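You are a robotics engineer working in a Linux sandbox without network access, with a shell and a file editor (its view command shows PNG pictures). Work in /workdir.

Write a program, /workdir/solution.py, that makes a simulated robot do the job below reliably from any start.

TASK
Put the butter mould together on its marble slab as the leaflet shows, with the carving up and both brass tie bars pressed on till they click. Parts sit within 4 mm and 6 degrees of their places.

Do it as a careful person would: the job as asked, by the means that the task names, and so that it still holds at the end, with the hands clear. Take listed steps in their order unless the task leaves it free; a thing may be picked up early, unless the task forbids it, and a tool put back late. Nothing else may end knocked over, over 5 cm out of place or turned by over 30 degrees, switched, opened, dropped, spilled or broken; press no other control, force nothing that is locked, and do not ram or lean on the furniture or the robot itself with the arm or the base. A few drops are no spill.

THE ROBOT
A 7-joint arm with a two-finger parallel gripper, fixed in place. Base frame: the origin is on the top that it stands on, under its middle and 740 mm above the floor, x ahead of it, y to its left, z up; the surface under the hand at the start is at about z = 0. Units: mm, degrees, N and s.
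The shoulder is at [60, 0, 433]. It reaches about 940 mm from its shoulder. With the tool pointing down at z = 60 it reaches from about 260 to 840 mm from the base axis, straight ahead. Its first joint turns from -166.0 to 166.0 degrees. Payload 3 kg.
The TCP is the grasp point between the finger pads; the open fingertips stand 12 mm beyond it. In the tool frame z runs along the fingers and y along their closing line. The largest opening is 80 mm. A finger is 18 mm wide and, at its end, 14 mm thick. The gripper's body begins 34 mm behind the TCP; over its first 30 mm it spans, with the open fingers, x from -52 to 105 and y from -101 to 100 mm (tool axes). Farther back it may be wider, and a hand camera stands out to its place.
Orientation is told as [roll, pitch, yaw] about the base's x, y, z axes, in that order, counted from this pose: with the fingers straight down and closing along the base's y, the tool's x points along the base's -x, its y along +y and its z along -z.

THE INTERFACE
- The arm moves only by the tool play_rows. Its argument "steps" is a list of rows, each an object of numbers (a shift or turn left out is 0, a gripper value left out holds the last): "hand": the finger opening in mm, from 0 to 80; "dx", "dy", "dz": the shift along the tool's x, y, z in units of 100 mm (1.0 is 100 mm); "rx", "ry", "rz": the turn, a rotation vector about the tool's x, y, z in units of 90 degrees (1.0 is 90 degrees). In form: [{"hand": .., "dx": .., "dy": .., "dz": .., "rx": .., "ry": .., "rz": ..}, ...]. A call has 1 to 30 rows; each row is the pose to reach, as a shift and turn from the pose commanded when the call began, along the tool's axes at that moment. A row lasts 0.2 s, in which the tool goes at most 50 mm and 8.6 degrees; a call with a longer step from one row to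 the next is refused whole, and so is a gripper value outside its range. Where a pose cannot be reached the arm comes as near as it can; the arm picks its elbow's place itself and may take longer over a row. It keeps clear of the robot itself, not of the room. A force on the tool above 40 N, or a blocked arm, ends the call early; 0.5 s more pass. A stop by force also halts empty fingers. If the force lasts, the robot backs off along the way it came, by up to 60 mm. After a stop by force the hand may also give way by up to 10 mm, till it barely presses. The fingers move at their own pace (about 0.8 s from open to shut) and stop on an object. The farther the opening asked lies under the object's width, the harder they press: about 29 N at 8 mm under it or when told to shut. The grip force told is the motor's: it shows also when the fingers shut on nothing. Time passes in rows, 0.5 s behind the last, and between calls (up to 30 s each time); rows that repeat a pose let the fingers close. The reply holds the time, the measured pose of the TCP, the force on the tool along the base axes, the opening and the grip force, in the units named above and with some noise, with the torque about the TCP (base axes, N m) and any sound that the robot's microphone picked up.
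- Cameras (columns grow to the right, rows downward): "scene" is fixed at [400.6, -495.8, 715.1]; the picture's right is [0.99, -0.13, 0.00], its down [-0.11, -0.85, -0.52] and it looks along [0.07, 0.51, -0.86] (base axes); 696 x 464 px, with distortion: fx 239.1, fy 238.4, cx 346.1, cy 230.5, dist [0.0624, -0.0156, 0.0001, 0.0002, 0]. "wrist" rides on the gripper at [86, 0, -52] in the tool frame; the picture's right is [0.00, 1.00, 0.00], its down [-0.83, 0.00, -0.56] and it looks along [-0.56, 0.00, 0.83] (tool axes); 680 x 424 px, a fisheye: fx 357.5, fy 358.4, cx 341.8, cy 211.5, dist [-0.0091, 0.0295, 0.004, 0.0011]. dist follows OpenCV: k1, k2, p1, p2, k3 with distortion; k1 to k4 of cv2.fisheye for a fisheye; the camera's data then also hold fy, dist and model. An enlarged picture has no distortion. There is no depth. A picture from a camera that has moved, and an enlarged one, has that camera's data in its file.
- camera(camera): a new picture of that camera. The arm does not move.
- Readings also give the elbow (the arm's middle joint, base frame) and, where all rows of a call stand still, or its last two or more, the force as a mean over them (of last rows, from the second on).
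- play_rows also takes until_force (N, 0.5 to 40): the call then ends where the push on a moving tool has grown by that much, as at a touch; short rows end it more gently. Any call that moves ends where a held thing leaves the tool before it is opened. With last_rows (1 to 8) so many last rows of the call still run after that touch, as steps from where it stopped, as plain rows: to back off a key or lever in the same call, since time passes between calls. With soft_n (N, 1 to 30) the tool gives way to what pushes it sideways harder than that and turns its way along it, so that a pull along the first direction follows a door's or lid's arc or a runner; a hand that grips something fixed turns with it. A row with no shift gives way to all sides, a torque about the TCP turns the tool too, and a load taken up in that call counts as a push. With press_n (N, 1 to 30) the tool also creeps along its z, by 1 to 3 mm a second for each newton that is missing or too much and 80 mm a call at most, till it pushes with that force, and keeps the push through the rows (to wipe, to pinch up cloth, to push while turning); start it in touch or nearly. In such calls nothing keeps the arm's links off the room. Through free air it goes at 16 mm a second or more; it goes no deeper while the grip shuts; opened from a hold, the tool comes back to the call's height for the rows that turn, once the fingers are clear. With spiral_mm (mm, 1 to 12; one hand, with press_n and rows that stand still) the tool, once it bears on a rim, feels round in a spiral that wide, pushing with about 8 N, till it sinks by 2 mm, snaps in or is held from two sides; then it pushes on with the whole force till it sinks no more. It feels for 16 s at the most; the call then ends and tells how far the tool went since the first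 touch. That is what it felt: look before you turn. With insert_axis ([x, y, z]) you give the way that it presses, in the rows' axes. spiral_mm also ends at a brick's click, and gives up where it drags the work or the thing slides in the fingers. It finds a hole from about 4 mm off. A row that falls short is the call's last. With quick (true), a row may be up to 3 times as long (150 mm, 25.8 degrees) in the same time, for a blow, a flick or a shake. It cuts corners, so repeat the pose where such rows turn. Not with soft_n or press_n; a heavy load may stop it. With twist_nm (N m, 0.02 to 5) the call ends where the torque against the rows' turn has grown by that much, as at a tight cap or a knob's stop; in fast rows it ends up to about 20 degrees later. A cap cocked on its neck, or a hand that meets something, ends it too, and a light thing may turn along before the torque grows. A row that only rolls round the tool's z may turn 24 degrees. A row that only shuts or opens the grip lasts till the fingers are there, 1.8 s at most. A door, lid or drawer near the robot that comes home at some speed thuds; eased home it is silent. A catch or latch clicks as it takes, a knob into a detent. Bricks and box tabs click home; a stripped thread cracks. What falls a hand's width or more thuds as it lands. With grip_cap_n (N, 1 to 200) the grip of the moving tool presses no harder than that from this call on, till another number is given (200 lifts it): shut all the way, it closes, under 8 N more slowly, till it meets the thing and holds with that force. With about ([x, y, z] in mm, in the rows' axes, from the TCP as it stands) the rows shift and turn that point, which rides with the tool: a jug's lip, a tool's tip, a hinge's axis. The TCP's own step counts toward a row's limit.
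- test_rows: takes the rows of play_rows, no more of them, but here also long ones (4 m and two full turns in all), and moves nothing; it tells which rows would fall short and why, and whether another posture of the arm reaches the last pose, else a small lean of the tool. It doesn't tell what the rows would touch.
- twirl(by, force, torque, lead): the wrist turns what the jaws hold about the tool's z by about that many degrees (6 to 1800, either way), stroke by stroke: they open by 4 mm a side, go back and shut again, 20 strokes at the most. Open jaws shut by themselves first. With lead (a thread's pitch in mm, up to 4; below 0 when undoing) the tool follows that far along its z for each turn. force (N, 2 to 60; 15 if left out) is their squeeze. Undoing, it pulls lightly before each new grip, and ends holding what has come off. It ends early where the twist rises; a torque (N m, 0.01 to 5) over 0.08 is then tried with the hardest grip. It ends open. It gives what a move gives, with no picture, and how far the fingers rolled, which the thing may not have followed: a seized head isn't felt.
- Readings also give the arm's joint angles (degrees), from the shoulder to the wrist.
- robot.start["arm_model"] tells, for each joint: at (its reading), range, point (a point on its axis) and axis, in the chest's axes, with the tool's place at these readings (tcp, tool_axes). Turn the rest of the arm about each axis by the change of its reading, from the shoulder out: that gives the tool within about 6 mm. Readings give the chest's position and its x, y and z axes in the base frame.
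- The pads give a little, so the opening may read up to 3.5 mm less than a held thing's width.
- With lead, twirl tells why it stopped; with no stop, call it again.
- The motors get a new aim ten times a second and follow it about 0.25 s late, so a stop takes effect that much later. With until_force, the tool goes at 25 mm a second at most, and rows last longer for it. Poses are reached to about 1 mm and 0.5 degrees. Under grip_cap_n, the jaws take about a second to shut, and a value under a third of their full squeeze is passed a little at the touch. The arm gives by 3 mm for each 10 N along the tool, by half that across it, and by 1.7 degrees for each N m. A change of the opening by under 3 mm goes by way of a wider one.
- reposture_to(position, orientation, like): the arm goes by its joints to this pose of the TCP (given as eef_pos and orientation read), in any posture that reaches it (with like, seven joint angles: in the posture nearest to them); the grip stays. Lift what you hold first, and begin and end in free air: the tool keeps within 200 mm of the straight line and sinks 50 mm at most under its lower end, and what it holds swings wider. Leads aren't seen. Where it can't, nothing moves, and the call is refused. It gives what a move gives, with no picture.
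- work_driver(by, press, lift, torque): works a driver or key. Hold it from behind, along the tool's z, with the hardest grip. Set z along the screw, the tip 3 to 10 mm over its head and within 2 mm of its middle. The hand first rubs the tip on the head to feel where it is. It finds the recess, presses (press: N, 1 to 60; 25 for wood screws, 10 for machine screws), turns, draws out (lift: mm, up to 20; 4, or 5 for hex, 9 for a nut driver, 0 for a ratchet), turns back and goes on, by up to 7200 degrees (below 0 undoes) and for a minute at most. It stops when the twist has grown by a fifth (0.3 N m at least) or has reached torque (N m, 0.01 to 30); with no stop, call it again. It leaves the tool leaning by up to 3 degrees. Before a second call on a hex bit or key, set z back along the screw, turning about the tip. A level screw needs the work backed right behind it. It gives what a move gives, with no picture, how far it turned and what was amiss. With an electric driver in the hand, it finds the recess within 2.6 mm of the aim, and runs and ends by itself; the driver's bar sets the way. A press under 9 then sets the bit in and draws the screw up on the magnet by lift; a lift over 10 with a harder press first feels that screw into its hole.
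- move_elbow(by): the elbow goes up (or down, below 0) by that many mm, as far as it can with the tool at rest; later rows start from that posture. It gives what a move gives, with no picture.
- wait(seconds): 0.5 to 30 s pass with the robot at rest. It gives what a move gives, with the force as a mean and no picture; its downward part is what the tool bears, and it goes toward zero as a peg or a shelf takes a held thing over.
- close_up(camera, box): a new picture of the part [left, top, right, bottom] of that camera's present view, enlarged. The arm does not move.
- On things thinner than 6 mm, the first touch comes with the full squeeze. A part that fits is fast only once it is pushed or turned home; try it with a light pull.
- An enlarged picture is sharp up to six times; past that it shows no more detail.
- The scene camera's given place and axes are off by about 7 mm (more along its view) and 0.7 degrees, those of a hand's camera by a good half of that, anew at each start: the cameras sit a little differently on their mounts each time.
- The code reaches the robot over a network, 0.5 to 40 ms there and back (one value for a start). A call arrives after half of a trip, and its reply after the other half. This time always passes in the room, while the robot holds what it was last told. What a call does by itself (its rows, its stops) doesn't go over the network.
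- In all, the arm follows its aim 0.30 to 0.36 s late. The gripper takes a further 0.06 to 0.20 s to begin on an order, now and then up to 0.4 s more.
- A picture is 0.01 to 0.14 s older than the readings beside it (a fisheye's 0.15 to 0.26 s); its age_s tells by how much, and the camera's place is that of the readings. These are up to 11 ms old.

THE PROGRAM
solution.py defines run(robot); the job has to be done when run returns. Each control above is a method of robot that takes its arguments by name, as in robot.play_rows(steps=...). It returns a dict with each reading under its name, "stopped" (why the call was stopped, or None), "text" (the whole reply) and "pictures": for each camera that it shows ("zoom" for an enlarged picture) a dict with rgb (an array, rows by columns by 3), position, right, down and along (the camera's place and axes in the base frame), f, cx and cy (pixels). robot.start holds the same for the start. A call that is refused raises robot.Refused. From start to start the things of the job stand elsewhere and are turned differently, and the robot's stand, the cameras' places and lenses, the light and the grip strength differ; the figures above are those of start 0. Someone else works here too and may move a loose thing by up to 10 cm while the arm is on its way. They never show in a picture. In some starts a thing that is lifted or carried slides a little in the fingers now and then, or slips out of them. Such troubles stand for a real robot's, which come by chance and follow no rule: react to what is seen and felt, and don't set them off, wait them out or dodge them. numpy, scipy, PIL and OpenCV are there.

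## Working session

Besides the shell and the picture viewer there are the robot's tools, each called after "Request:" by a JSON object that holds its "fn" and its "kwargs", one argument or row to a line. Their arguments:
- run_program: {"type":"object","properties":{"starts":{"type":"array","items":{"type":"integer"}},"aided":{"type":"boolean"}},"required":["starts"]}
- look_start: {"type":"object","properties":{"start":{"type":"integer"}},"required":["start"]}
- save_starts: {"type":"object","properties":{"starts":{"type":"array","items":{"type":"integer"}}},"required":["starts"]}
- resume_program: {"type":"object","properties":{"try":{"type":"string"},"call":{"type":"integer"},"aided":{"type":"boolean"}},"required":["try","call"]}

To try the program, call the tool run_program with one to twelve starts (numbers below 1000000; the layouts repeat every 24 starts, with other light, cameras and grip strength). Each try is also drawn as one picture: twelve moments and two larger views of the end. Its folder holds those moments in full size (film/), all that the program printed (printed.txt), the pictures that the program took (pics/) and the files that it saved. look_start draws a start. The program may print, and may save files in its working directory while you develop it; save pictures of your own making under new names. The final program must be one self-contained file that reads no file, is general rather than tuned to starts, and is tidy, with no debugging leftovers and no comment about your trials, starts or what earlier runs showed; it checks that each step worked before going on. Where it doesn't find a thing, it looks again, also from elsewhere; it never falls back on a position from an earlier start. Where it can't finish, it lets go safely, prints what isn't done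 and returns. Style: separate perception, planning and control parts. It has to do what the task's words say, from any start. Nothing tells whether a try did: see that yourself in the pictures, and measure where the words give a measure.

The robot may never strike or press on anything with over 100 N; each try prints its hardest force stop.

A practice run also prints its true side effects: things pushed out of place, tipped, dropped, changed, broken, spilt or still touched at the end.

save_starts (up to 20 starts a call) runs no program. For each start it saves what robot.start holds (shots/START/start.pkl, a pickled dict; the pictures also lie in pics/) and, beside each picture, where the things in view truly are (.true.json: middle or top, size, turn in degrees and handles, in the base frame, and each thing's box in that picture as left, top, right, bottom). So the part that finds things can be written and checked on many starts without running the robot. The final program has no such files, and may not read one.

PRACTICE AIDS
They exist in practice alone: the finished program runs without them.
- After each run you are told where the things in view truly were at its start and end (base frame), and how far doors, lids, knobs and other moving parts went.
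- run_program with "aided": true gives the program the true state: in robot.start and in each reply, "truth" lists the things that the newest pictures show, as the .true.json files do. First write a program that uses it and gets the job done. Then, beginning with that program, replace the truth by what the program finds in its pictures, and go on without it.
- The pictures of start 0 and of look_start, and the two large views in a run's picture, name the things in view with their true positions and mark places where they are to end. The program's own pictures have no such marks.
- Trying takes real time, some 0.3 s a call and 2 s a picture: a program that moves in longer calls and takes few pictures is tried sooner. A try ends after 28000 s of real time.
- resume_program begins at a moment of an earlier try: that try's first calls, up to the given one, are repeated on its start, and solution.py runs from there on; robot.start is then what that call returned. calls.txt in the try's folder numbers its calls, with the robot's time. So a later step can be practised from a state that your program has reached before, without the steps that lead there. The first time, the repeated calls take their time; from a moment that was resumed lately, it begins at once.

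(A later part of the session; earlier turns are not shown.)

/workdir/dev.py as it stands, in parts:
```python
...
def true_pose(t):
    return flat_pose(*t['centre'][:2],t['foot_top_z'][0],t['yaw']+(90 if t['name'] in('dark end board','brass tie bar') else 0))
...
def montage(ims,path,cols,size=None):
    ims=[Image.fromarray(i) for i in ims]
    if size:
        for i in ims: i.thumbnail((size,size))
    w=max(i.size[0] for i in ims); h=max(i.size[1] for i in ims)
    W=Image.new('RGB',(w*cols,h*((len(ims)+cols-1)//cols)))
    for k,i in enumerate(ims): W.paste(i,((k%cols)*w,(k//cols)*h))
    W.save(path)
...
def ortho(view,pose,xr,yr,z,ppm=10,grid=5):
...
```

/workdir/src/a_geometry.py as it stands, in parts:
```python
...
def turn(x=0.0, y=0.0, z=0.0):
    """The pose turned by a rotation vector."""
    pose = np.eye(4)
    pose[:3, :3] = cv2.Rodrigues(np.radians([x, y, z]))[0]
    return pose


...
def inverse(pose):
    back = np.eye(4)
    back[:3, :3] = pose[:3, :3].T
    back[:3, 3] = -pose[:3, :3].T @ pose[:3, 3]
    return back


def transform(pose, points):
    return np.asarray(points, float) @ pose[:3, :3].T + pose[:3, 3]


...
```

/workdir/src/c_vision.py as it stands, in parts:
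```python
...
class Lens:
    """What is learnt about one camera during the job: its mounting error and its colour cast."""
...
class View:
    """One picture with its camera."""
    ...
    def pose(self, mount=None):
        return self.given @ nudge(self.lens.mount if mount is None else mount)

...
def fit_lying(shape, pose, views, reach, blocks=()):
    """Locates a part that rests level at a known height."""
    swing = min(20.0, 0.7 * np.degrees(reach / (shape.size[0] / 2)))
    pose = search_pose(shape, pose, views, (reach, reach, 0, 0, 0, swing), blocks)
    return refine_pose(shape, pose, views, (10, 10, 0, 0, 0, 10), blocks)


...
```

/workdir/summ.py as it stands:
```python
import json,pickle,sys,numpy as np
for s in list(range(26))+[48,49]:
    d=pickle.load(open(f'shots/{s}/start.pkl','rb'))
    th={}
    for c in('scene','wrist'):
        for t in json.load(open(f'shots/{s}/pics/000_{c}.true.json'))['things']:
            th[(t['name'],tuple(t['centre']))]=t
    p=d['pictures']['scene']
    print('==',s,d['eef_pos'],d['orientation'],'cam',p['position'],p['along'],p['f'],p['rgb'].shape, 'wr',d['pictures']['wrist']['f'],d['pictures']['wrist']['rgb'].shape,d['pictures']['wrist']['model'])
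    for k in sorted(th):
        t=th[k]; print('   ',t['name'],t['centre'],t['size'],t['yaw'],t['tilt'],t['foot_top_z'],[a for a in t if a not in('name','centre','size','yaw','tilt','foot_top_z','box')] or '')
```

View /workdir/start0/pics/000_scene.png

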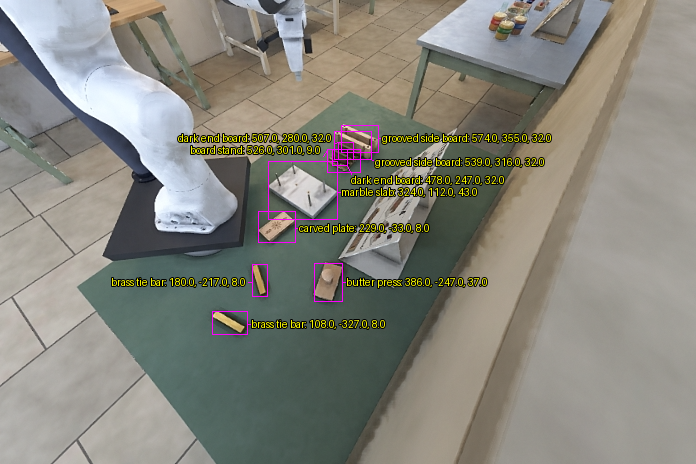

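```bash
cd /workdir && python3 summ.py | head -150; cat shots/0/pics/*scene*.true.json | head -c 3500; nproc; free -g; python3 -c "import cv2,scipy,numpy;print(cv2.__version__,scipy.__version__,numpy.__version__)"
```

```text
== 0 [361.9, 387.3, 293.4] [0.0, 0.0, 0.0] cam [ 400.6 -495.8  715.1] [ 0.0684  0.5109 -0.8569] 239.1 (464, 696, 3) wr 357.5 (424, 680, 3) fisheye
    board stand [526.0, 301.0, 9.0] [190.0, 90.0, 18.0] -132.0 0 [0.0, 18.0] 
    brass tie bar [108.0, -327.0, 8.0] [16.0, 96.0, 16.0] 56.0 0 [0.0, 16.0] 
    brass tie bar [180.0, -217.0, 8.0] [16.0, 96.0, 16.0] -162.0 0 [0.0, 16.0] 
    butter press [386.0, -247.0, 37.0] [107.0, 57.0, 74.0] 66.0 0 [0.0, 74.0] 
    carved plate [229.0, -33.0, 8.0] [108.0, 58.0, 16.0] -141.0 0 [0.0, 16.0] 
    dark end board [478.0, 247.0, 32.0] [10.0, 68.0, 52.0] -132.0 0 [6.0, 58.0] 
    dark end board [507.0, 280.0, 32.0] [10.0, 68.0, 52.0] -132.0 0 [6.0, 58.0] 
    grooved side board [539.0, 316.0, 32.0] [170.0, 18.0, 52.0] 138.0 0 [6.0, 58.0] 
    grooved side board [574.0, 355.0, 32.0] [170.0, 18.0, 52.0] 138.0 0 [6.0, 58.0] 
    marble slab [324.0, 112.0, 43.0] [220.0, 140.0, 85.0] 135.0 0 [0.0, 85.0] 
== 1 [316.4, 367.4, 270.1] [0.0, 0.0, 0.0] cam [ 398.7 -642.4  559.8] [-0.1576  0.9269 -0.3407] 320.4 (464, 696, 3) wr 357.5 (424, 680, 3) fisheye
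    board stand [265.0, 491.0, 9.0] [190.0, 90.0, 18.0] -87.0 0 [0.0, 18.0] 
    brass tie bar [368.0, -87.0, 8.0] [16.0, 96.0, 16.0] -145.0 0 [0.0, 16.0] 
    brass tie bar [491.0, -26.0, 8.0] [16.0, 96.0, 16.0] -62.0 0 [0.0, 16.0] 
    butter mould leaflet [537.0, 278.0, 133.0] [420.0, 193.0, 265.0] -99.0 0 [0.0, 265.0] 
    butter press [321.0, 38.0, 37.0] [107.0, 57.0, 74.0] -100.0 0 [0.0, 74.0] 
    carved plate [216.0, 39.0, 8.0] [108.0, 58.0, 16.0] -68.0 0 [0.0, 16.0] 
    dark end board [266.0, 463.0, 32.0] [10.0, 68.0, 52.0] -87.0 0 [6.0, 58.0] 
    dark end board [268.0, 419.0, 32.0] [10.0, 68.0, 52.0] -87.0 0 [6.0, 58.0] 
    grooved side board [223.0, 685.0, 26.0] [170.0, 18.0, 52.0] 0.0 0 [0.0, 52.0] 
    grooved side board [464.0, 646.0, 26.0] [170.0, 18.0, 52.0] 64.0 0 [0.0, 52.0] 
    marble slab [249.0, 252.0, 43.0] [220.0, 140.0, 85.0] -145.0 0 [0.0, 85.0] 
== 2 [465.2, 150.0, 327.5] [0.0, 0.0, 0.0] cam [398.8 647.4 709.9] [-0.0925 -0.2114 -0.973 ] 229.0 (464, 696, 3) wr 357.5 (424, 680, 3) fisheye
    brass tie bar [297.0, 103.0, 8.0] [16.0, 96.0, 16.0] 119.0 0 [0.0, 16.0] 
    brass tie bar [359.0, 339.0, 8.0] [16.0, 96.0, 16.0] -108.0 0 [0.0, 16.0] 
    butter mould leaflet [534.0, 486.0, 133.0] [420.0, 193.0, 265.0] -87.0 0 [0.0, 265.0] 
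    butter press [365.0, 210.0, 37.0] [107.0, 57.0, 74.0] 167.0 0 [0.0, 74.0] 
    carved plate [135.0, 333.0, 8.0] [108.0, 58.0, 16.0] -76.0 0 [0.0, 16.0] 
    dark end board [178.0, 715.0, 32.0] [10.0, 68.0, 52.0] -88.0 0 [6.0, 58.0] 
    dark end board [180.0, 671.0, 32.0] [10.0, 68.0, 52.0] -88.0 0 [6.0, 58.0] 
    grooved side board [175.0, 815.0, 32.0] [170.0, 18.0, 52.0] -178.0 0 [6.0, 58.0] 
    grooved side board [177.0, 763.0, 32.0] [170.0, 18.0, 52.0] -178.0 0 [6.0, 58.0] 
    marble slab [242.0, 528.0, 43.0] [220.0, 140.0, 85.0] -177.0 0 [0.0, 85.0] 
== 3 [457.9, 268.2, 320.7] [0.0, 0.0, 0.0] cam [ 53.2 496.1 556.1] [ 0.392  -0.476  -0.7873] 264.6 (464, 696, 3) wr 357.5 (424, 680, 3) fisheye
    board stand [175.0, 280.0, 9.0] [190.0, 90.0, 18.0] 0.0 0 [0.0, 18.0] 
    brass tie bar [785.0, 317.0, 8.0] [16.0, 96.0, 16.0] 158.0 0 [0.0, 16.0] 
    brass tie bar [866.0, 83.0, 8.0] [16.0, 96.0, 16.0] 60.0 0 [0.0, 16.0] 
    butter mould leaflet [374.0, 535.0, 133.0] [420.0, 193.0, 265.0] 1.0 0 [0.0, 265.0] 
    butter press [639.0, 327.0, 37.0] [107.0, 57.0, 74.0] 15.0 0 [0.0, 74.0] 
    carved plate [596.0, 167.0, 8.0] [108.0, 58.0, 16.0] -11.0 0 [0.0, 16.0] 
    dark end board [203.0, 280.0, 32.0] [10.0, 68.0, 52.0] 0.0 0 [6.0, 58.0] 
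    dark end board [247.0, 280.0, 32.0] [10.0, 68.0, 52.0] 0.0 0 [6.0, 58.0] 
    grooved side board [29.0, 329.0, 26.0] [170.0, 18.0, 52.0] -99.0 0 [0.0, 52.0] 
    grooved side board [351.0, 373.0, 26.0] [170.0, 18.0, 52.0] -168.0 0 [0.0, 52.0] 
    marble slab [407.0, 249.0, 43.0] [220.0, 140.0, 85.0] -2.0 0 [0.0, 85.0] 
== 4 [428.4, -227.6, 284.7] [0.0, 0.0, 0.0] cam [  52.9 -495.1  556.2] [ 0.3645  0.5957 -0.7157] 289.2 (464, 696, 3) wr 357.5 (424, 680, 3) fisheye
    brass tie bar [19.0, -229.0, 8.0] [16.0, 96.0, 16.0] -131.0 0 [0.0, 16.0] 
    brass tie bar [306.0, -394.0, 8.0] [16.0, 96.0, 16.0] -139.0 0 [0.0, 16.0] 
    butter mould leaflet [616.0, -110.0, 133.0] [420.0, 193.0, 265.0] -141.0 0 [0.0, 265.0] 
    butter press [216.0, -226.0, 37.0] [107.0, 57.0, 74.0] 176.0 0 [0.0, 74.0] 
    carved plate [245.0, -92.0, 8.0] [108.0, 58.0, 16.0] -42.0 0 [0.0, 16.0] 
    dark end board [569.0, 154.0, 32.0] [10.0, 68.0, 52.0] -100.0 0 [6.0, 58.0] 
    dark end board [577.0, 198.0, 32.0] [10.0, 68.0, 52.0] -100.0 0 [6.0, 58.0] 
    grooved side board [585.0, 245.0, 32.0] [170.0, 18.0, 52.0] 170.0 0 [6.0, 58.0] 
    grooved side board [594.0, 296.0, 32.0] [170.0, 18.0, 52.0] 170.0 0 [6.0, 58.0] 
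    marble slab [347.0, 88.0, 43.0] [220.0, 140.0, 85.0] -67.0 0 [0.0, 85.0] 
== 5 [306.3, 297.4, 269.5] [0.0, 0.0, 0.0] cam [  50.2 -644.1  716.9] [ 0.0274  0.7289 -0.6841] 354.4 (464, 696, 3) wr 357.5 (424, 680, 3) fisheye
    brass tie bar [181.0, -170.0, 8.0] [16.0, 96.0, 16.0] -67.0 0 [0.0, 16.0] 
    brass tie bar [284.0, -264.0, 8.0] [16.0, 96.0, 16.0] 55.0 0 [0.0, 16.0] 
    butter press [346.0, -146.0, 37.0] [107.0, 57.0, 74.0] 13.0 0 [0.0, 74.0] 
    carved plate [255.0, 16.0, 8.0] [108.0, 58.0, 16.0] -157.0 0 [0.0, 16.0] 
    dark end board [660.0, 126.0, 32.0] [10.0, 68.0, 52.0] -123.0 0 [6.0, 58.0] 
    dark end board [684.0, 163.0, 32.0] [10.0, 68.0, 52.0] -123.0 0 [6.0, 58.0] 
    grooved side board [515.0, 331.0, 26.0] [170.0, 18.0, 52.0] 31.0 0 [0.0, 52.0] 
    grooved side board [725.0, 452.0, 26.0] [170.0, 18.0, 52.0] 113.0 0 [0.0, 52.0] 
    marble slab [417.0, 114.0, 43.0] [220.0, 140.0, 85.0] 152.0 0 [0.0, 85.0] 
== 6 [288.0, -289.7, 326.4] [0.0, 0.0, 0.0] cam [  53.9 -646.3  556.4] [ 0.4773  0.453  -0.753 ] 270.1 (464, 696, 3) wr 357.5 (424, 680, 3) fisheye
    brass tie bar [32.0, -175.0, 8.0] [16.0, 96.0, 16.0] 164.0 0 [0.0, 16.0] 
    brass tie bar [58.0, -345.0, 8.0] [16.0, 96.0, 16.0] -133.0 0 [0.0, 16.0] 
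    butter mould leaflet [366.0, -504.0, 133.0] [420.0, 193.0, 265.0] 174.0 0 [0.0, 265.0] 
    butter press [181.0, -265.0, 37.0] [107.0, 57.0, 74.0] 148.0 0 [0.0, 74.0] 
    carved plate [371.0, -286.0, 8.0] [108.0, 58.0, 16.0] -179.0 0 [0.0, 16.0] 
    dark end board [547.0, -254.0, 32.0] [10.0, 68.0, 52.0] 158.0 0 [6.0, 58.0] 
    dark end board [587.0, -270.0, 32.0] [10.0, 68.0, 52.0] 158.0 0 [6.0, 58.0] 
    grooved side board [790.0, -123.0, 26.0] [170.0, 18.0, 52.0] -17.0 0 [0.0, 52.0] 
    grooved side board [834.0, -289.0, 26.0] [170.0, 18.0, 52.0] 145.0 0 [0.0, 52.0] 
    marble slab [347.0, -46.0, 43.0] [220.0, 140.0, 85.0] -51.0 0 [0.0, 85.0] 
== 7 [476.9, 90.3, 268.2] [0.0, 0.0, 0.0] cam [ 221.4 -495.4  715.5] [ 0.1696  0.5677 -0.8056] 360.3 (464, 696, 3) wr 357.5 (424, 680, 3) fisheye
    board stand [602.0, 287.0, 9.0] [190.0, 90.0, 18.0] -140.0 0 [0.0, 18.0] 
    brass tie bar [97.0, -314.0, 8.0] [16.0, 96.0, 16.0] -123.0 0 [0.0, 16.0] 
    brass tie bar [277.0, -237.0, 8.0] [16.0, 96.0, 16.0] -111.0 0 [0.0, 16.0] 
    butter mould leaflet [652.0, -131.0, 133.0] [420.0, 193.0, 265.0] -130.0 0 [0.0, 265.0] 
    butter press [372.0, -103.0, 37.0] [107.0, 57.0, 74.0] -121.0 0 [0.0, 74.0] 
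    carved plate [252.0, 30.0, 8.0] [108.0, 58.0, 16.0] -116.0 0 [0.0, 16.0] 
    dark end board [547.0, 241.0, 32.0] [10.0, 68.0, 52.0] -140.0 0 [6.0, 58.0] 
    dark end board [581.0, 269.0, 32.0] [10.0, 68.0, 52.0] -140.0 0 [6.0, 58.0] 
    grooved side board [617.0, 300.0, 32.0] [170.0, 18.0, 52.0] 130.0 0 [6.0, 58.0] 
    grooved side board [839.0, 259.0, 26.0] [170.0, 18.0, 52.0] 153.0 0 [0.0, 52.0] 
    marble slab [410.0, 144.0, 43.0] [220.0, 140.0, 85.0] -36.0 0 [0.0, 85.0] 
== 8 [-95.6, 537.8, 287.3] [0.0, 0.0, 0.0] cam [ 51.9 502.4 714.4] [ 0.2276  0.2932 -0.9286] 229.0 (464, 696, 3) wr 357.5 (424, 680, 3) fisheye
    brass tie bar [204.0, 264.0, 8.0] [16.0, 96.0, 16.0] 104.0 0 [0.0, 16.0] 
    brass tie bar [461.0, 166.0, 8.0] [16.0, 96.0, 16.0] 98.0 0 [0.0, 16.0] 
    butter press [349.0, 70.0, 37.0] [107.0, 57.0, 74.0] -122.0 0 [0.0, 74.0] 
    carved plate [379.0, 367.0, 8.0] [108.0, 58.0, 16.0] -95.0 0 [0.0, 16.0] 
    dark end board [260.0, 708.0, 32.0] [10.0, 68.0, 52.0] -77.0 0 [6.0, 58.0] 
    dark end board [270.0, 665.0, 32.0] [10.0, 68.0, 52.0] -77.0 0 [6.0, 58.0] 
    grooved side board [237.0, 805.0, 32.0] [170.0, 18.0, 52.0] -167.0 0 [6.0, 58.0] 
    grooved side board [374.0, 596.0, 26.0] [170.0, 18.0, 52.0] -105.0 0 [0.0, 52.0] 
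    marble slab [230.0, 491.0, 43.0] [220.0, 140.0, 85.0] -89.0 0 [0.0, 85.0] 
== 9 [448.5, 154.0, 324.0] [0.0, 0.0, 0.0] cam [  54.3 -646.7  716.5] [ 0.528   0.4058 -0.746 ] 292.9 (464, 696, 3) wr 357.5 (424, 680, 3) fisheye
    board stand [660.0, 209.0, 9.0] [190.0, 90.0, 18.0] -114.0 0 [0.0, 18.0] 
    brass tie bar [89.0, -252.0, 8.0] [16.0, 96.0, 16.0] 39.0 0 [0.0, 16.0] 
    brass tie bar [231.0, -188.0, 8.0] [16.0, 96.0, 16.0] 143.0 0 [0.0, 16.0] 
    butter mould leaflet [614.0, -113.0, 133.0] [420.0, 193.0, 265.0] -136.0 0 [0.0, 265.0] 
    butter press [313.0, -278.0, 37.0] [107.0, 57.0, 74.0] -154.0 0 [0.0, 74.0] 
    carved plate [334.0, -92.0, 8.0] [108.0, 58.0, 16.0] -175.0 0 [0.0, 16.0] 
    dark end board [630.0, 144.0, 32.0] [10.0, 68.0, 52.0] -114.0 0 [6.0, 58.0] 
    dark end board [649.0, 184.0, 32.0] [10.0, 68.0, 52.0] -114.0 0 [6.0, 58.0] 
    grooved side board [551.0, 287.0, 26.0] [170.0, 18.0, 52.0] -153.0 0 [0.0, 52.0] 
    grooved side board [775.0, 316.0, 26.0] [170.0, 18.0, 52.0] -56.0 0 [0.0, 52.0] 
    marble slab [407.0, 115.0, 43.0] [220.0, 140.0, 85.0] -136.0 0 [0.0, 85.0] 
== 10 [245.6, 383.9, 300.3] [0.0, 0.0, 0.0] cam [400.5 647.2 554.9] [ 0.0568 -0.344  -0.9373] 237.1 (464, 696, 3) wr 357.5 (424, 680, 3) fisheye
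    board stand [260.0, 530.0, 9.0] [190.0, 90.0, 18.0] -85.0 0 [0.0, 18.0] 
    brass tie bar [269.0, -121.0, 8.0] [16.0, 96.0, 16.0] -46.0 0 [0.0, 16.0] 
    brass tie bar [324.0, 15.0, 8.0] [16.0, 96.0, 16.0] 75.0 0 [0.0, 16.0] 
    butter mould leaflet [556.0, 192.0, 133.0] [420.0, 193.0, 265.0] -88.0 0 [0.0, 265.0] 
    butter press [362.0, 158.0, 37.0] [107.0, 57.0, 74.0] -86.0 0 [0.0, 74.0] 
    carved plate [195.0, 87.0, 8.0] [108.0, 58.0, 16.0] -72.0 0 [0.0, 16.0] 
    dark end board [263.0, 502.0, 32.0] [10.0, 68.0, 52.0] -85.0 0 [6.0, 58.0] 
    dark end board [267.0, 458.0, 32.0] [10.0, 68.0, 52.0] -85.0 0 [6.0, 58.0] 
    grooved side board [221.0, 702.0, 26.0] [170.0, 18.0, 52.0] 157.0 0 [0.0, 52.0] 
    grooved side board [373.0, 370.0, 26.0] [170.0, 18.0, 52.0] -90.0 0 [0.0, 52.0] 
    marble slab [224.0, 322.0, 43.0] [220.0, 140.0, 85.0] -170.0 0 [0.0, 85.0] 
== 11 [202.5, 500.4, 303.1] [0.0, 0.0, 0.0] cam [397.9 646.  555.2] [-0.2534 -0.4796 -0.8401] 265.4 (464, 696, 3) wr 357.5 (424, 680, 3) fisheye
    brass tie bar [284.0, 125.0, 8.0] [16.0, 96.0, 16.0] -65.0 0 [0.0, 16.0] 
    brass tie bar [338.0, -141.0, 8.0] [16.0, 96.0, 16.0] 6.0 0 [0.0, 16.0] 
    butter press [358.0, 16.0, 37.0] [107.0, 57.0, 74.0] -144.0 0 [0.0, 74.0] 
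    carved plate [200.0, 9.0, 8.0] [108.0, 58.0, 16.0] 135.0 0 [0.0, 16.0] 
    dark end board [707.0, 319.0, 32.0] [10.0, 68.0, 52.0] -133.0 0 [6.0, 58.0] 
    dark end board [737.0, 351.0, 32.0] [10.0, 68.0, 52.0] -133.0 0 [6.0, 58.0] 
    grooved side board [519.0, 492.0, 26.0] [170.0, 18.0, 52.0] 59.0 0 [0.0, 52.0] 
    grooved side board [806.0, 423.0, 32.0] [170.0, 18.0, 52.0] 137.0 0 [6.0, 58.0] 
    marble slab [490.0, 190.0, 43.0] [220.0, 140.0, 85.0] -126.0 0 [0.0, 85.0] 
== 12 [495.7, -70.3, 342.3] [0.0, 0.0, 0.0] cam [402.9 644.2 557.1] [ 0.3543 -0.7124 -0.6058] 309.2 (464, 696, 3) wr 357.5 (424, 680, 3) fisheye
    brass tie bar [179.0, -201.0, 8.0] [16.0, 96.0, 16.0] -131.0 0 [0.0, 16.0] 
    brass tie bar [308.0, -265.0, 8.0] [16.0, 96.0, 16.0] 47.0 0 [0.0, 16.0] 
    butter mould leaflet [687.0, -105.0, 133.0] [420.0, 193.0, 265.0] -124.0 0 [0.0, 265.0] 
    butter press [335.0, -149.0, 37.0] [107.0, 57.0, 74.0] -134.0 0 [0.0, 74.0] 
    carved plate [247.0, -73.0, 8.0] [108.0, 58.0, 16.0] -116.0 0 [0.0, 16.0] 
    dark end board [570.0, 152.0, 32.0] [10.0, 68.0, 52.0] -127.0 0 [6.0, 58.0] 
    dark end board [596.0, 188.0, 32.0] [10.0, 68.0, 52.0] -127.0 0 [6.0, 58.0] 
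    grooved side board [625.0, 226.0, 32.0] [170.0, 18.0, 52.0] 143.0 0 [6.0, 58.0] 
    grooved side board [815.0, 296.0, 26.0] [170.0, 18.0, 52.0] 126.0 0 [0.0, 52.0] 
    marble slab [349.0, 98.0, 43.0] [220.0, 140.0, 85.0] 152.0 0 [0.0, 85.0] 
== 13 [268.4, 374.7, 291.5] [0.0, 0.0, 0.0] cam [399.8 497.3 554.3] [-0.0288 -0.3327 -0.9426] 293.0 (464, 696, 3) wr 357.5 (424, 680, 3) fisheye
    brass tie bar [251.0, -137.0, 8.0] [16.0, 96.0, 16.0] -34.0 0 [0.0, 16.0] 
    brass tie bar [352.0, -144.0, 8.0] [16.0, 96.0, 16.0] -22.0 0 [0.0, 16.0] 
    butter press [420.0, -38.0, 37.0] [107.0, 57.0, 74.0] 47.0 0 [0.0, 74.0] 
    carved plate [358.0, 100.0, 8.0] [108.0, 58.0, 16.0] -115.0 0 [0.0, 16.0] 
{"time_s": 0.0, "things": [{"name": "marble slab", "centre": [324.0, 112.0, 43.0], "size": [220.0, 140.0, 85.0], "yaw": 135.0, "tilt": 0, "foot_top_z": [0.0, 85.0], "box": [268, 161, 337, 219]}, {"name": "carved plate", "centre": [229.0, -33.0, 8.0], "size": [108.0, 58.0, 16.0], "yaw": -141.0, "tilt": 0, "foot_top_z": [0.0, 16.0], "box": [258, 211, 295, 242]}, {"name": "grooved side board", "centre": [574.0, 355.0, 32.0], "size": [170.0, 18.0, 52.0], "yaw": 138.0, "tilt": 0, "foot_top_z": [6.0, 58.0], "box": [341, 125, 378, 152]}, {"name": "dark end board", "centre": [507.0, 280.0, 32.0], "size": [10.0, 68.0, 52.0], "yaw": -132.0, "tilt": 0, "foot_top_z": [6.0, 58.0], "box": [338, 142, 353, 159]}, {"name": "grooved side board", "centre": [539.0, 316.0, 32.0], "size": [170.0, 18.0, 52.0], "yaw": 138.0, "tilt": 0, "foot_top_z": [6.0, 58.0], "box": [334, 131, 371, 159]}, {"name": "dark end board", "centre": [478.0, 247.0, 32.0], "size": [10.0, 68.0, 52.0], "yaw": -132.0, "tilt": 0, "foot_top_z": [6.0, 58.0], "box": [332, 149, 347, 165]}, {"name": "butter press", "centre": [386.0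, -247.0, 37.0], "size": [107.0, 57.0, 74.0], "yaw": 66.0, "tilt": 0, "foot_top_z": [0.0, 74.0], "box": [314, 263, 342, 301]}, {"name": "brass tie bar", "centre": [180.0, -217.0, 8.0], "size": [16.0, 96.0, 16.0], "yaw": -162.0, "tilt": 0, "foot_top_z": [0.0, 16.0], "box": [252, 264, 267, 296]}, {"name": "brass tie bar", "centre": [108.0, -327.0, 8.0], "size": [16.0, 96.0, 16.0], "yaw": 56.0, "tilt": 0, "foot_top_z": [0.0, 16.0], "box": [212, 311, 247, 334]}, {"name": "board stand", "centre": [526.0, 301.0, 9.0], "size": [190.0, 90.0, 18.0], "yaw": -132.0, "tilt": 0, "foot_top_z": [0.0, 18.0], "box": [327, 149, 360, 172]}]}2
               total        used        free      shared  buff/cache   available
Mem:               3           0           3           0           0           3
Swap:              0           0           0
4.12.0 1.16.1 2.3.5Traceback (most recent call last):
  File "/workdir/summ.py", line 11, in <module>
    t=th[k]; print('   ',t['name'],t['centre'],t['size'],t['yaw'],t['tilt'],t['foot_top_z'],[a for a in t if a not in('name','centre','size','yaw','tilt','foot_top_z','box')] or '')
             ~~~~~^^^^^^^^^^^^^^^^^^^^^^^^^^^^^^^^^^^^^^^^^^^^^^^^^^^^^^^^^^^^^^^^^^^^^^^^^^^^^^^^^^^^^^^^^^^^^^^^^^^^^^^^^^^^^^^^^^^^^^^^^^^^^^^^^^^^^^^^^^^^^^^^^^^^^^^^^^^^^^^^^^^
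BrokenPipeError: [Errno 32] Broken pipe
```

```bash
cd /workdir && python3 -c "
import pickle,numpy as np
np.set_printoptions(precision=1,suppress=True,linewidth=150)
s=pickle.load(open('shots/0/start.pkl','rb'))
for k,v in s['arm_model'].items(): print(k,v)
print(s['joint angles'],s['elbow'],s['chest position'],s['chest axes'])
print({k:(v if k!='rgb' else v.shape) for k,v in s['pictures']['wrist'].items()})
print(s['text'][:1500])
"; cat dev_fit1.py; cat runs/007_start1/printed.txt | head -70
```

```text
at [52.04, 2.49, 0.0, 138.2, -0.01, 39.31, 52.04]
range [[-164.0, 164.0], [-99.0, 99.0], [-164.0, 164.0], [6.0, 174.0], [-164.0, 164.0], [-33.0, 179.0], [-209.0, 119.0]]
point [[60.0, 0.0, 0.0], [60.0, 0.0, 0.0], [68.4, 10.8, 315.7], [119.1, 75.8, 312.2], [308.1, 317.9, 67.3], [308.1, 317.9, 67.3], [362.2, 387.3, -39.7]]
axis [[0.0, 0.0, 1.0], [-0.7885, 0.6151, 0.0], [0.0267, 0.0342, 0.9991], [-0.7884, 0.6151, 0.0], [0.3897, 0.4995, -0.7737], [-0.7885, 0.6151, -0.0001], [0.0001, 0.0, -1.0]]
slides [False, False, False, False, False, False, False]
tcp [362.2, 387.3, -139.7]
tool_axes [[-1.0, -0.0001, -0.0001], [-0.0001, 1.0, 0.0], [0.0001, 0.0, -1.0]]
[52.0, 2.5, 0.0, 138.2, 0.0, 39.3, 52.0] [118.2, 73.8, 744.7] [-0.0, 0.1, 432.9] [[1.0, 0.0, 0.0], [0.0, 1.0, 0.0], [0.0, 0.0, 1.0]]
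{'position': array([276.7, 388. , 345.1]), 'right': array([-0.,  1., -0.]), 'down': array([0.8, 0. , 0.6]), 'along': array([ 0.6, -0. , -0.8]), 'f': 357.5, 'cx': 341.8, 'cy': 211.5, 'fy': 358.4, 'dist': array([-0.,  0.,  0.,  0.]), 'model': 'fisheye', 'age_s': 0.19, 'rgb': (424, 680, 3)}
t: 0.0
eef_pos: [361.9, 387.3, 293.4]
orientation: [0.0, 0.0, 0.0]
wrist_force: [-0.7, -0.6, 0.3]
ft_torque: [0.02, -0.01, 0.01]
opening: 79.8
gripper_force: 0.0
joint angles: [52.0, 2.5, 0.0, 138.2, 0.0, 39.3, 52.0]
elbow: [118.2, 73.8, 744.7]
chest position: [-0.0, 0.1, 432.9]
chest axes: [[1.0, 0.0, 0.0], [0.0, 1.0, 0.0], [0.0, 0.0, 1.0]]
from dev import *
ims=[]; cal={}
for f in sorted(glob.glob('runs/0*/survey.pkl')):
    views,zooms=pickle.load(open(f,'rb')); lens=Lens(); lens.table_tint=table_tint([View(v['pic'],lens) for v in views])
    Z=[z for z in zooms if 'slab' in z['thing']['name']]; T=true_pose(Z[0]['thing'])
    t0=time.time(); fit=calibrate_mount(lens,T@shift(4,-3),[View(z['pic'],lens) for z in Z])
    print(f,lens.mount,fit.pose[:2,3]-T[:2,3],round(wrap(yaw_of(fit.pose)-yaw_of(T)),2),round(fit.support,2),round(time.time()-t0,1))
    cal[f]=(lens.mount,lens.table_tint,fit.pose)
    for z in zooms:
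        t=z['thing']
        if 'slab' in t['name']: continue
        v=View(z['pic'],lens)
        ts=[t]
        if 'stand' in t['name']:
            ts=list({tuple(np.array(u['centre'])//15):u for w in views for u in w['truth'] if 'end' in u['name']}.values())
        img=None
        for t in ts:
            T=true_pose(t); sh=SH[t['name']]; t0=time.time()
            ft=fit_lying(sh,T@flat_pose(4,-4,0,3),[v],10); img=draw(v,sh,ft.pose,img)
            print('    %-14s'%sh.name,ft.pose[:2,3]-T[:2,3],'%.2f sup %.2f n %d doubt %.2f  %.2fs'%(wrap(yaw_of(ft.pose)-yaw_of(T)),ft.support,ft.count,ft.doubt,time.time()-t0))
        ims.append(img)
pickle.dump(cal,open('cal.pkl','wb'))
montage(ims[7:19],'v/fits.png',4,500)
ik [-30.5 -17.7  -0.  154.3  -0.   43.4 -60.5] 9.25343817704044e-13
t: 4.9
eef_pos: [399.9, -199.8, 330.2]
orientation: [0.1, 0.1, 29.8]
wrist_force: [-0.1, 0.3, -0.2]
ft_torque: [0.0, 0.0, -0.01]
opening: 79.9
gripper_force: 0.0
joint angles: [-30.2, -17.7, -0.3, 154.2, -0.2, 43.6, -60.1]
elbow: [45.8, 6.5, 761.3]
chest position: [0.1, 0.1, 433.1]
chest axes: [[1.0, 0.0, 0.0], [0.0, 1.0, 0.0], [0.0, 0.0, 1.0]]
rep t 4.9 err [-0.1  0.2  0.2] [ 0.04  0.14 -0.2 ] [-30.2, -17.7, -0.3, 154.2, -0.2, 43.6, -60.1] fk [-0.  -0.2  0.1] None
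move t 6.3 err [ 3.1 -0.3  0.3] [-0.05  0.09 -0.3 ] [-29.3, 4.0, -0.9, 156.7, -0.1, 19.4, -59.9] fk [-0.2  0.6 -0. ] None
hold t 7.4 err [ 2.9 -0.1  0.2] [-0.05  0.09 -0.3 ] [-29.3, 4.0, -0.9, 156.7, 0.0, 19.4, -59.9] fk [0.  0.4 0.1] None
hold t 8.4 err [ 2.9 -0.1  0.2] [-0.05  0.09 -0.3 ] [-29.3, 4.0, -0.9, 156.7, 0.0, 19.4, -59.9] fk [0.  0.4 0.1] None
hold t 9.4 err [ 2.9 -0.1  0.2] [-0.05  0.09 -0.3 ] [-29.3, 4.0, -0.9, 156.7, 0.0, 19.4, -59.9] fk [0.  0.4 0.1] None
corr t 10.5 err [-1.3 -0.4  0.1] [-0.05  0.09  0.2 ] [-29.6, 3.6, -1.0, 157.3, 0.0, 19.2, -60.8] fk [-0.1  0.   0.2] None
corr t 11.5 err [-0.4  0.8  0.1] [-0.05  0.09  0.3 ] [-29.4, 3.6, -1.0, 157.3, 0.0, 19.2, -60.6] fk [-0.3  0.   0.2] None
corr t 12.5 err [-0.6 -0.1  0. ] [ 0.11 -0.4  -0.3 ] [-29.6, 3.7, -0.9, 157.4, 1.0, 18.6, -61.1] fk [ 0.1 -0.3  0. ] None
corr t 13.6 err [-0.4 -0.2  0. ] [-0.05  0.09  0.3 ] [-29.5, 3.8, -1.0, 157.1, 0.0, 19.2, -60.7] fk [ 0.3 -0.1 -0.1] None
wait t 16.1 err [-0.4 -0.1  0. ] [0.04 0.14 0.2 ] [-29.5, 3.7, -1.0, 157.2, 0.0, 19.2, -60.7] fk [-0.2  0.   0.1] None
down t 17.1 err [-1.1 -0.6 -0.7] [-0.05  0.09  0.2 ] [-29.5, 5.8, -1.0, 157.0, 0.1, 17.3, -60.8] fk [0.5 0.4 0.3] None
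down t 18.1 err [-1.1 -1.6 -0.2] [-0.05  0.09  0.2 ] [-29.6, 7.7, -1.0, 156.7, 0.2, 15.6, -61.1] fk [0.7 0.2 0.8] None
down t 19.2 err [-0.3  0.  -0.6] [-0.05  0.09  0.3 ] [-29.4, 9.9, -0.9, 156.4, 0.3, 13.8, -60.9] fk [0.5 0.4 0.1] None
down t 20.2 err [-0.3 -0.2 -0.7] [0.04 0.14 0.2 ] [-29.5, 12.0, -0.8, 156.1, 0.5, 12.1, -61.1] fk [-0.3  0.8 -0.3] None
ik [ 46.2 -27.1  -0.  162.4  -0.   44.7 106.2] 1.1485324961982288e-12
rep t 26.8 err [ 0.  -0.2 -0.2] [-0.12 -0.19  0.2 ] [44.1, -27.1, 2.3, 162.4, 1.2, 44.6, 105.1] fk [0.3 0.1 0.3] None
move t 28.4 err [ 0.3 -1.2  0.9] [ 0.09  0.05 -0.1 ] [44.5, 9.7, 1.2, 164.1, -0.6, 6.2, 106.5] fk [ 0.4  0.1 -0. ] None
hold t 29.5 err [ 0.3 -1.4  0.8] [ 0.09  0.05 -0.1 ] [44.6, 9.7, 1.1, 164.2, -0.7, 6.1, 106.5] fk [-0.1 -0.1 -0.1] None
hold t 30.5 err [ 0.3 -1.4  0.8] [ 0.09  0.05 -0.1 ] [44.6, 9.7, 1.1, 164.2, -0.7, 6.1, 106.5] fk [-0.1 -0.1 -0.1] None
hold t 31.5 err [ 0.3 -1.4  0.8] [ 0.09  0.05 -0.1 ] [44.6, 9.7, 1.1, 164.2, -0.7, 6.1, 106.5] fk [-0.1 -0.1 -0.1] None
corr t 32.6 err [0.  0.3 0.7] [ 0.09  0.05 -0.1 ] [44.9, 9.8, 1.1, 164.0, -0.7, 6.2, 106.8] fk [-0.3  0.3 -0.1] None
corr t 33.6 err [-0.8  0.3 -0.4] [-0.36  0.02  0.4 ] [50.0, 10.0, -3.0, 163.9, 2.0, 6.4, 104.8] fk [ 0.1 -0.3 -0. ] None
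corr t 34.6 err [ 0.1  0.4 -0.5] [ 0.09  0.05 -0.1 ] [48.6, 10.1, -1.5, 163.9, 3.5, 6.0, 103.7] fk [-0.2  0.2  0. ] None
corr t 35.7 err [ 0.2 -0.5 -0.6] [ 0.09  0.05 -0.1 ] [48.4, 10.0, -1.5, 164.0, 3.5, 5.9, 103.6] fk [0.5 0.1 0.5] None
wait t 38.2 err [ 0.2 -0.5 -0.6] [ 0.09  0.05 -0.1 ] [48.4, 10.0, -1.5, 164.0, 3.5, 5.9, 103.6] fk [0.5 0.1 0.5] None
down t 39.2 err [-1.1  0.1  0.1] [ 0.09  0.05 -0.2 ] [48.2, 12.4, -0.9, 163.5, 4.0, 4.1, 103.5] fk [ 0.2  0.3 -0.2] None
down t 40.2 err [-0.1  0.2  1.4] [ 0.09  0.05 -0.2 ] [50.0, 14.6, -1.3, 162.8, 9.8, 2.6, 99.1] fk [-0.1  0.2 -0.1] None
down t 41.3 err [0.1 0.6 1.4] [ 0.09  0.05 -0.1 ] [48.9, 17.0, -0.2, 162.1, 10.2, 0.8, 98.6] fk [ 0.4 -0.   0.3] None
down t 42.3 err [-0.2 -0.3 -0.2] [ 0.09  0.05 -0.1 ] [47.8, 19.8, 0.9, 161.4, 10.5, -1.2, 98.3] fk [-0.  -0.2  0. ] None
ik [76.6 32.9  0.  86.5  0.  60.6 76.6] 1.9691137908567696e-13
rep t 47.4 err [ 0.1  0.1 -0.6] [-0.2  0.1 -0.1] [74.9, 33.1, 2.1, 86.2, -1.3, 60.9, 77.4] fk [0.5 0.  0.3] None
move t 49.2 err [ 2.   3.8 -0.3] [-0.1  0.1 -0.2] [74.9, 53.1, 2.0, 84.8, -2.3, 42.2, 77.9] fk [-0.3  0.6  0.7] None
hold t 50.2 err [ 1.9  3.5 -0.4] [-0.1  0.1 -0.2] [74.9, 53.1, 2.0, 84.9, -2.3, 42.2, 77.9] fk [-0.4  0.2  0.1] None
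hold t 51.3 err [ 1.9  3.5 -0.5] [-0.1  0.1 -0.2] [74.9, 53.1, 2.0, 84.9, -2.3, 42.2, 77.9] fk [-0.4  0.2  0.2] None
hold t 52.3 err [ 1.9  3.5 -0.5] [-0.1  0.1 -0.2] [74.9, 53.1, 2.0, 84.9, -2.3, 42.2, 77.9] fk [-0.4  0.2  0.2] None
corr t 53.3 err [-0.2 -1.5  0.5] [-0.1  0.1  0.3] [74.8, 52.1, 2.1, 86.7, -2.4, 41.4, 77.6] fk [ 0.3 -0.   0. ] None
corr t 54.4 err [-0.9 -0.3 -0.6] [ 0.3 -0.2 -0.1] [75.1, 52.2, 1.9, 86.8, -2.5, 40.6, 78.2] fk [0.  0.6 0.4] None
corr t 55.4 err [ 0.2 -0.9  0.2] [-0.3  0.2 -0.1] [74.8, 52.3, 2.1, 86.3, -2.3, 41.8, 77.9] fk [-0.  -0.1  0.1] None
corr t 56.4 err [-0.4 -0.2  0.5] [ 0.3 -0.2 -0.1] [75.1, 52.1, 1.9, 86.8, -2.4, 40.8, 78.2] fk [-0.6  0.3  0.2] None
wait t 58.9 err [-0.4 -0.2  0.4] [ 0.3 -0.2 -0.1] [75.1, 52.1, 1.9, 86.8, -2.4, 40.8, 78.2] fk [-0.6  0.3  0.3] None
down t 60.0 err [-0.3 -0.2  0. ] [ 0.3 -0.2 -0.1] [75.1, 53.4, 1.8, 86.2, -2.5, 40.1, 78.2] fk [ 0.5 -0.   0. ] None
down t 61.0 err [ 0. -1.  0.] [ 0.3 -0.2 -0.1] [75.1, 54.5, 1.8, 85.8, -2.5, 39.3, 78.2] fk [-0.   0.5  0.5] None
down t 62.0 err [-1.6 -0.4  0. ] [ 0.3 -0.2 -0.1] [75.2, 55.9, 1.8, 85.0, -2.5, 38.8, 78.3] fk [ 0.3  0.1 -0.3] None
down t 63.1 err [-1.4 -0.6  0.3] [ 0.3 -0.2 -0.1] [75.3, 57.1, 1.7, 84.3, -2.6, 38.3, 78.3] fk [0.1 0.3 0.2] None
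ik [-90.  -49.2  -0.  173.   -0.   53.1  30. ] 35.076745240367075
rep t 71.8 err [-0.1 -0.1 -0.1] [ 0.17 -0.1   0.1 ] [-123.0, -58.2, 40.5, 173.6, 38.2, 63.3, 1.5] fk [0.2 0.1 0.3] None
move t 73.5 err [-2.8 -1.   0.6] [ 0.31 -0.06  0.2 ] [-152.8, -79.1, 107.1, 170.5, 105.0, 76.7, -23.6] fk [0.4 0.  0.3] None
hold t 74.6 err [-3.  -0.8  0.2] [ 0.22 -0.01  0.2 ] [-152.8, -79.1, 107.3, 170.5, 105.2, 76.6, -23.6] fk [ 0.4 -0.   0.1] None
hold t 75.6 err [-3.  -0.8  0.2] [ 0.22 -0.01  0.2 ] [-152.8, -79.1, 107.3, 170.5, 105.2, 76.6, -23.6] fk [ 0.4 -0.   0.1] None
hold t 76.7 err [-3.  -0.8  0.2] [ 0.22 -0.01  0.2 ] [-152.8, -79.1, 107.3, 170.5, 105.2, 76.6, -23.6] fk [ 0.4 -0.   0.1] None
corr t 77.7 err [1.6 0.1 0. ] [-0.27 -0.07 -0.3 ] [-151.4, -78.5, 107.5, 170.9, 105.8, 75.8, -22.2] fk [0.4 0.2 0.1] None
corr t 78.7 err [ 0.8 -0.1  0.1] [ 0.22 -0.01  0.1 ] [-151.9, -78.7, 107.3, 170.6, 105.1, 76.2, -22.8] fk [0.4 0.1 0.1] None
corr t 79.8 err [-0.2  0.7  0.2] [-0.27 -0.07  0.2 ] [-151.7, -78.6, 107.5, 171.0, 105.8, 75.9, -23.1] fk [-0.1  0.1  0.2] None
corr t 80.8 err [-0.3  0.5 -0.9] [ 0.22 -0.01 -0.3 ] [-152.1, -78.6, 107.6, 170.7, 105.4, 76.0, -22.6] fk [-0.2  0.3  0.2] None
wait t 83.3 err [-0.3  0.5 -0.9] [ 0.22 -0.01 -0.3 ] [-152.1, -78.6, 107.6, 170.7, 105.4, 76.0, -22.6] fk [-0.2  0.3  0.2] None
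down t 84.3 err [ 0.2  0.5 -0.3] [ 0.22 -0.01 -0.3 ] [-153.0, -78.3, 109.8, 170.0, 107.4, 75.2, -22.9] fk [0.3 0.3 0.2] None
down t 85.4 err [ 0.8 -0.3 -0.4] [ 0.22 -0.01 -0.3 ] [-154.2, -78.3, 112.0, 169.0, 109.3, 74.5, -23.3] fk [ 0.4 -0.2  0.4] None
down t 86.4 err [0.3 0.8 0.7] [ 0.22 -0.01 -0.3 ] [-155.1, -78.2, 114.1, 168.4, 111.3, 73.9, -23.8] fk [ 1.  -0.3  0.1] None
```

```bash
cd /workdir && cp solution.py explore_survey.py && cat > dev_press.py <<'EOF'
from dev import *
cal=pickle.load(open('cal.pkl','rb'))
ims=[]
for f in sorted(cal):
    views,zooms=pickle.load(open(f,'rb')); lens=Lens(); lens.mount,lens.table_tint,_=cal[f]
    for z in zooms:
        if 'press' in z['thing']['name']:
            v=View(z['pic'],lens); ft=fit_lying(PRESS,true_pose(z['thing']),[v],6)
            eye=transform(inverse(ft.pose),v.eye()); az=np.degrees(np.arctan2(eye[1],eye[0]))
            el=np.degrees(np.arctan2(eye[2],np.hypot(*eye[:2])))
            P=ft.pose@turn(z=az+90)@turn(x=90)
            im=ortho(v,P,(-30,30),(-5,105),0,ppm=7,grid=5); cv2.putText(im,'el %.0f'%el,(100,40),0,0.7,(255,255,255),2); ims.append((el,im))
ims.sort(key=lambda a:a[0])
montage([i for _,i in ims[:3]],'v/press.png',3)
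EOF
python3 dev_press.py
```

```text
(no output)
```

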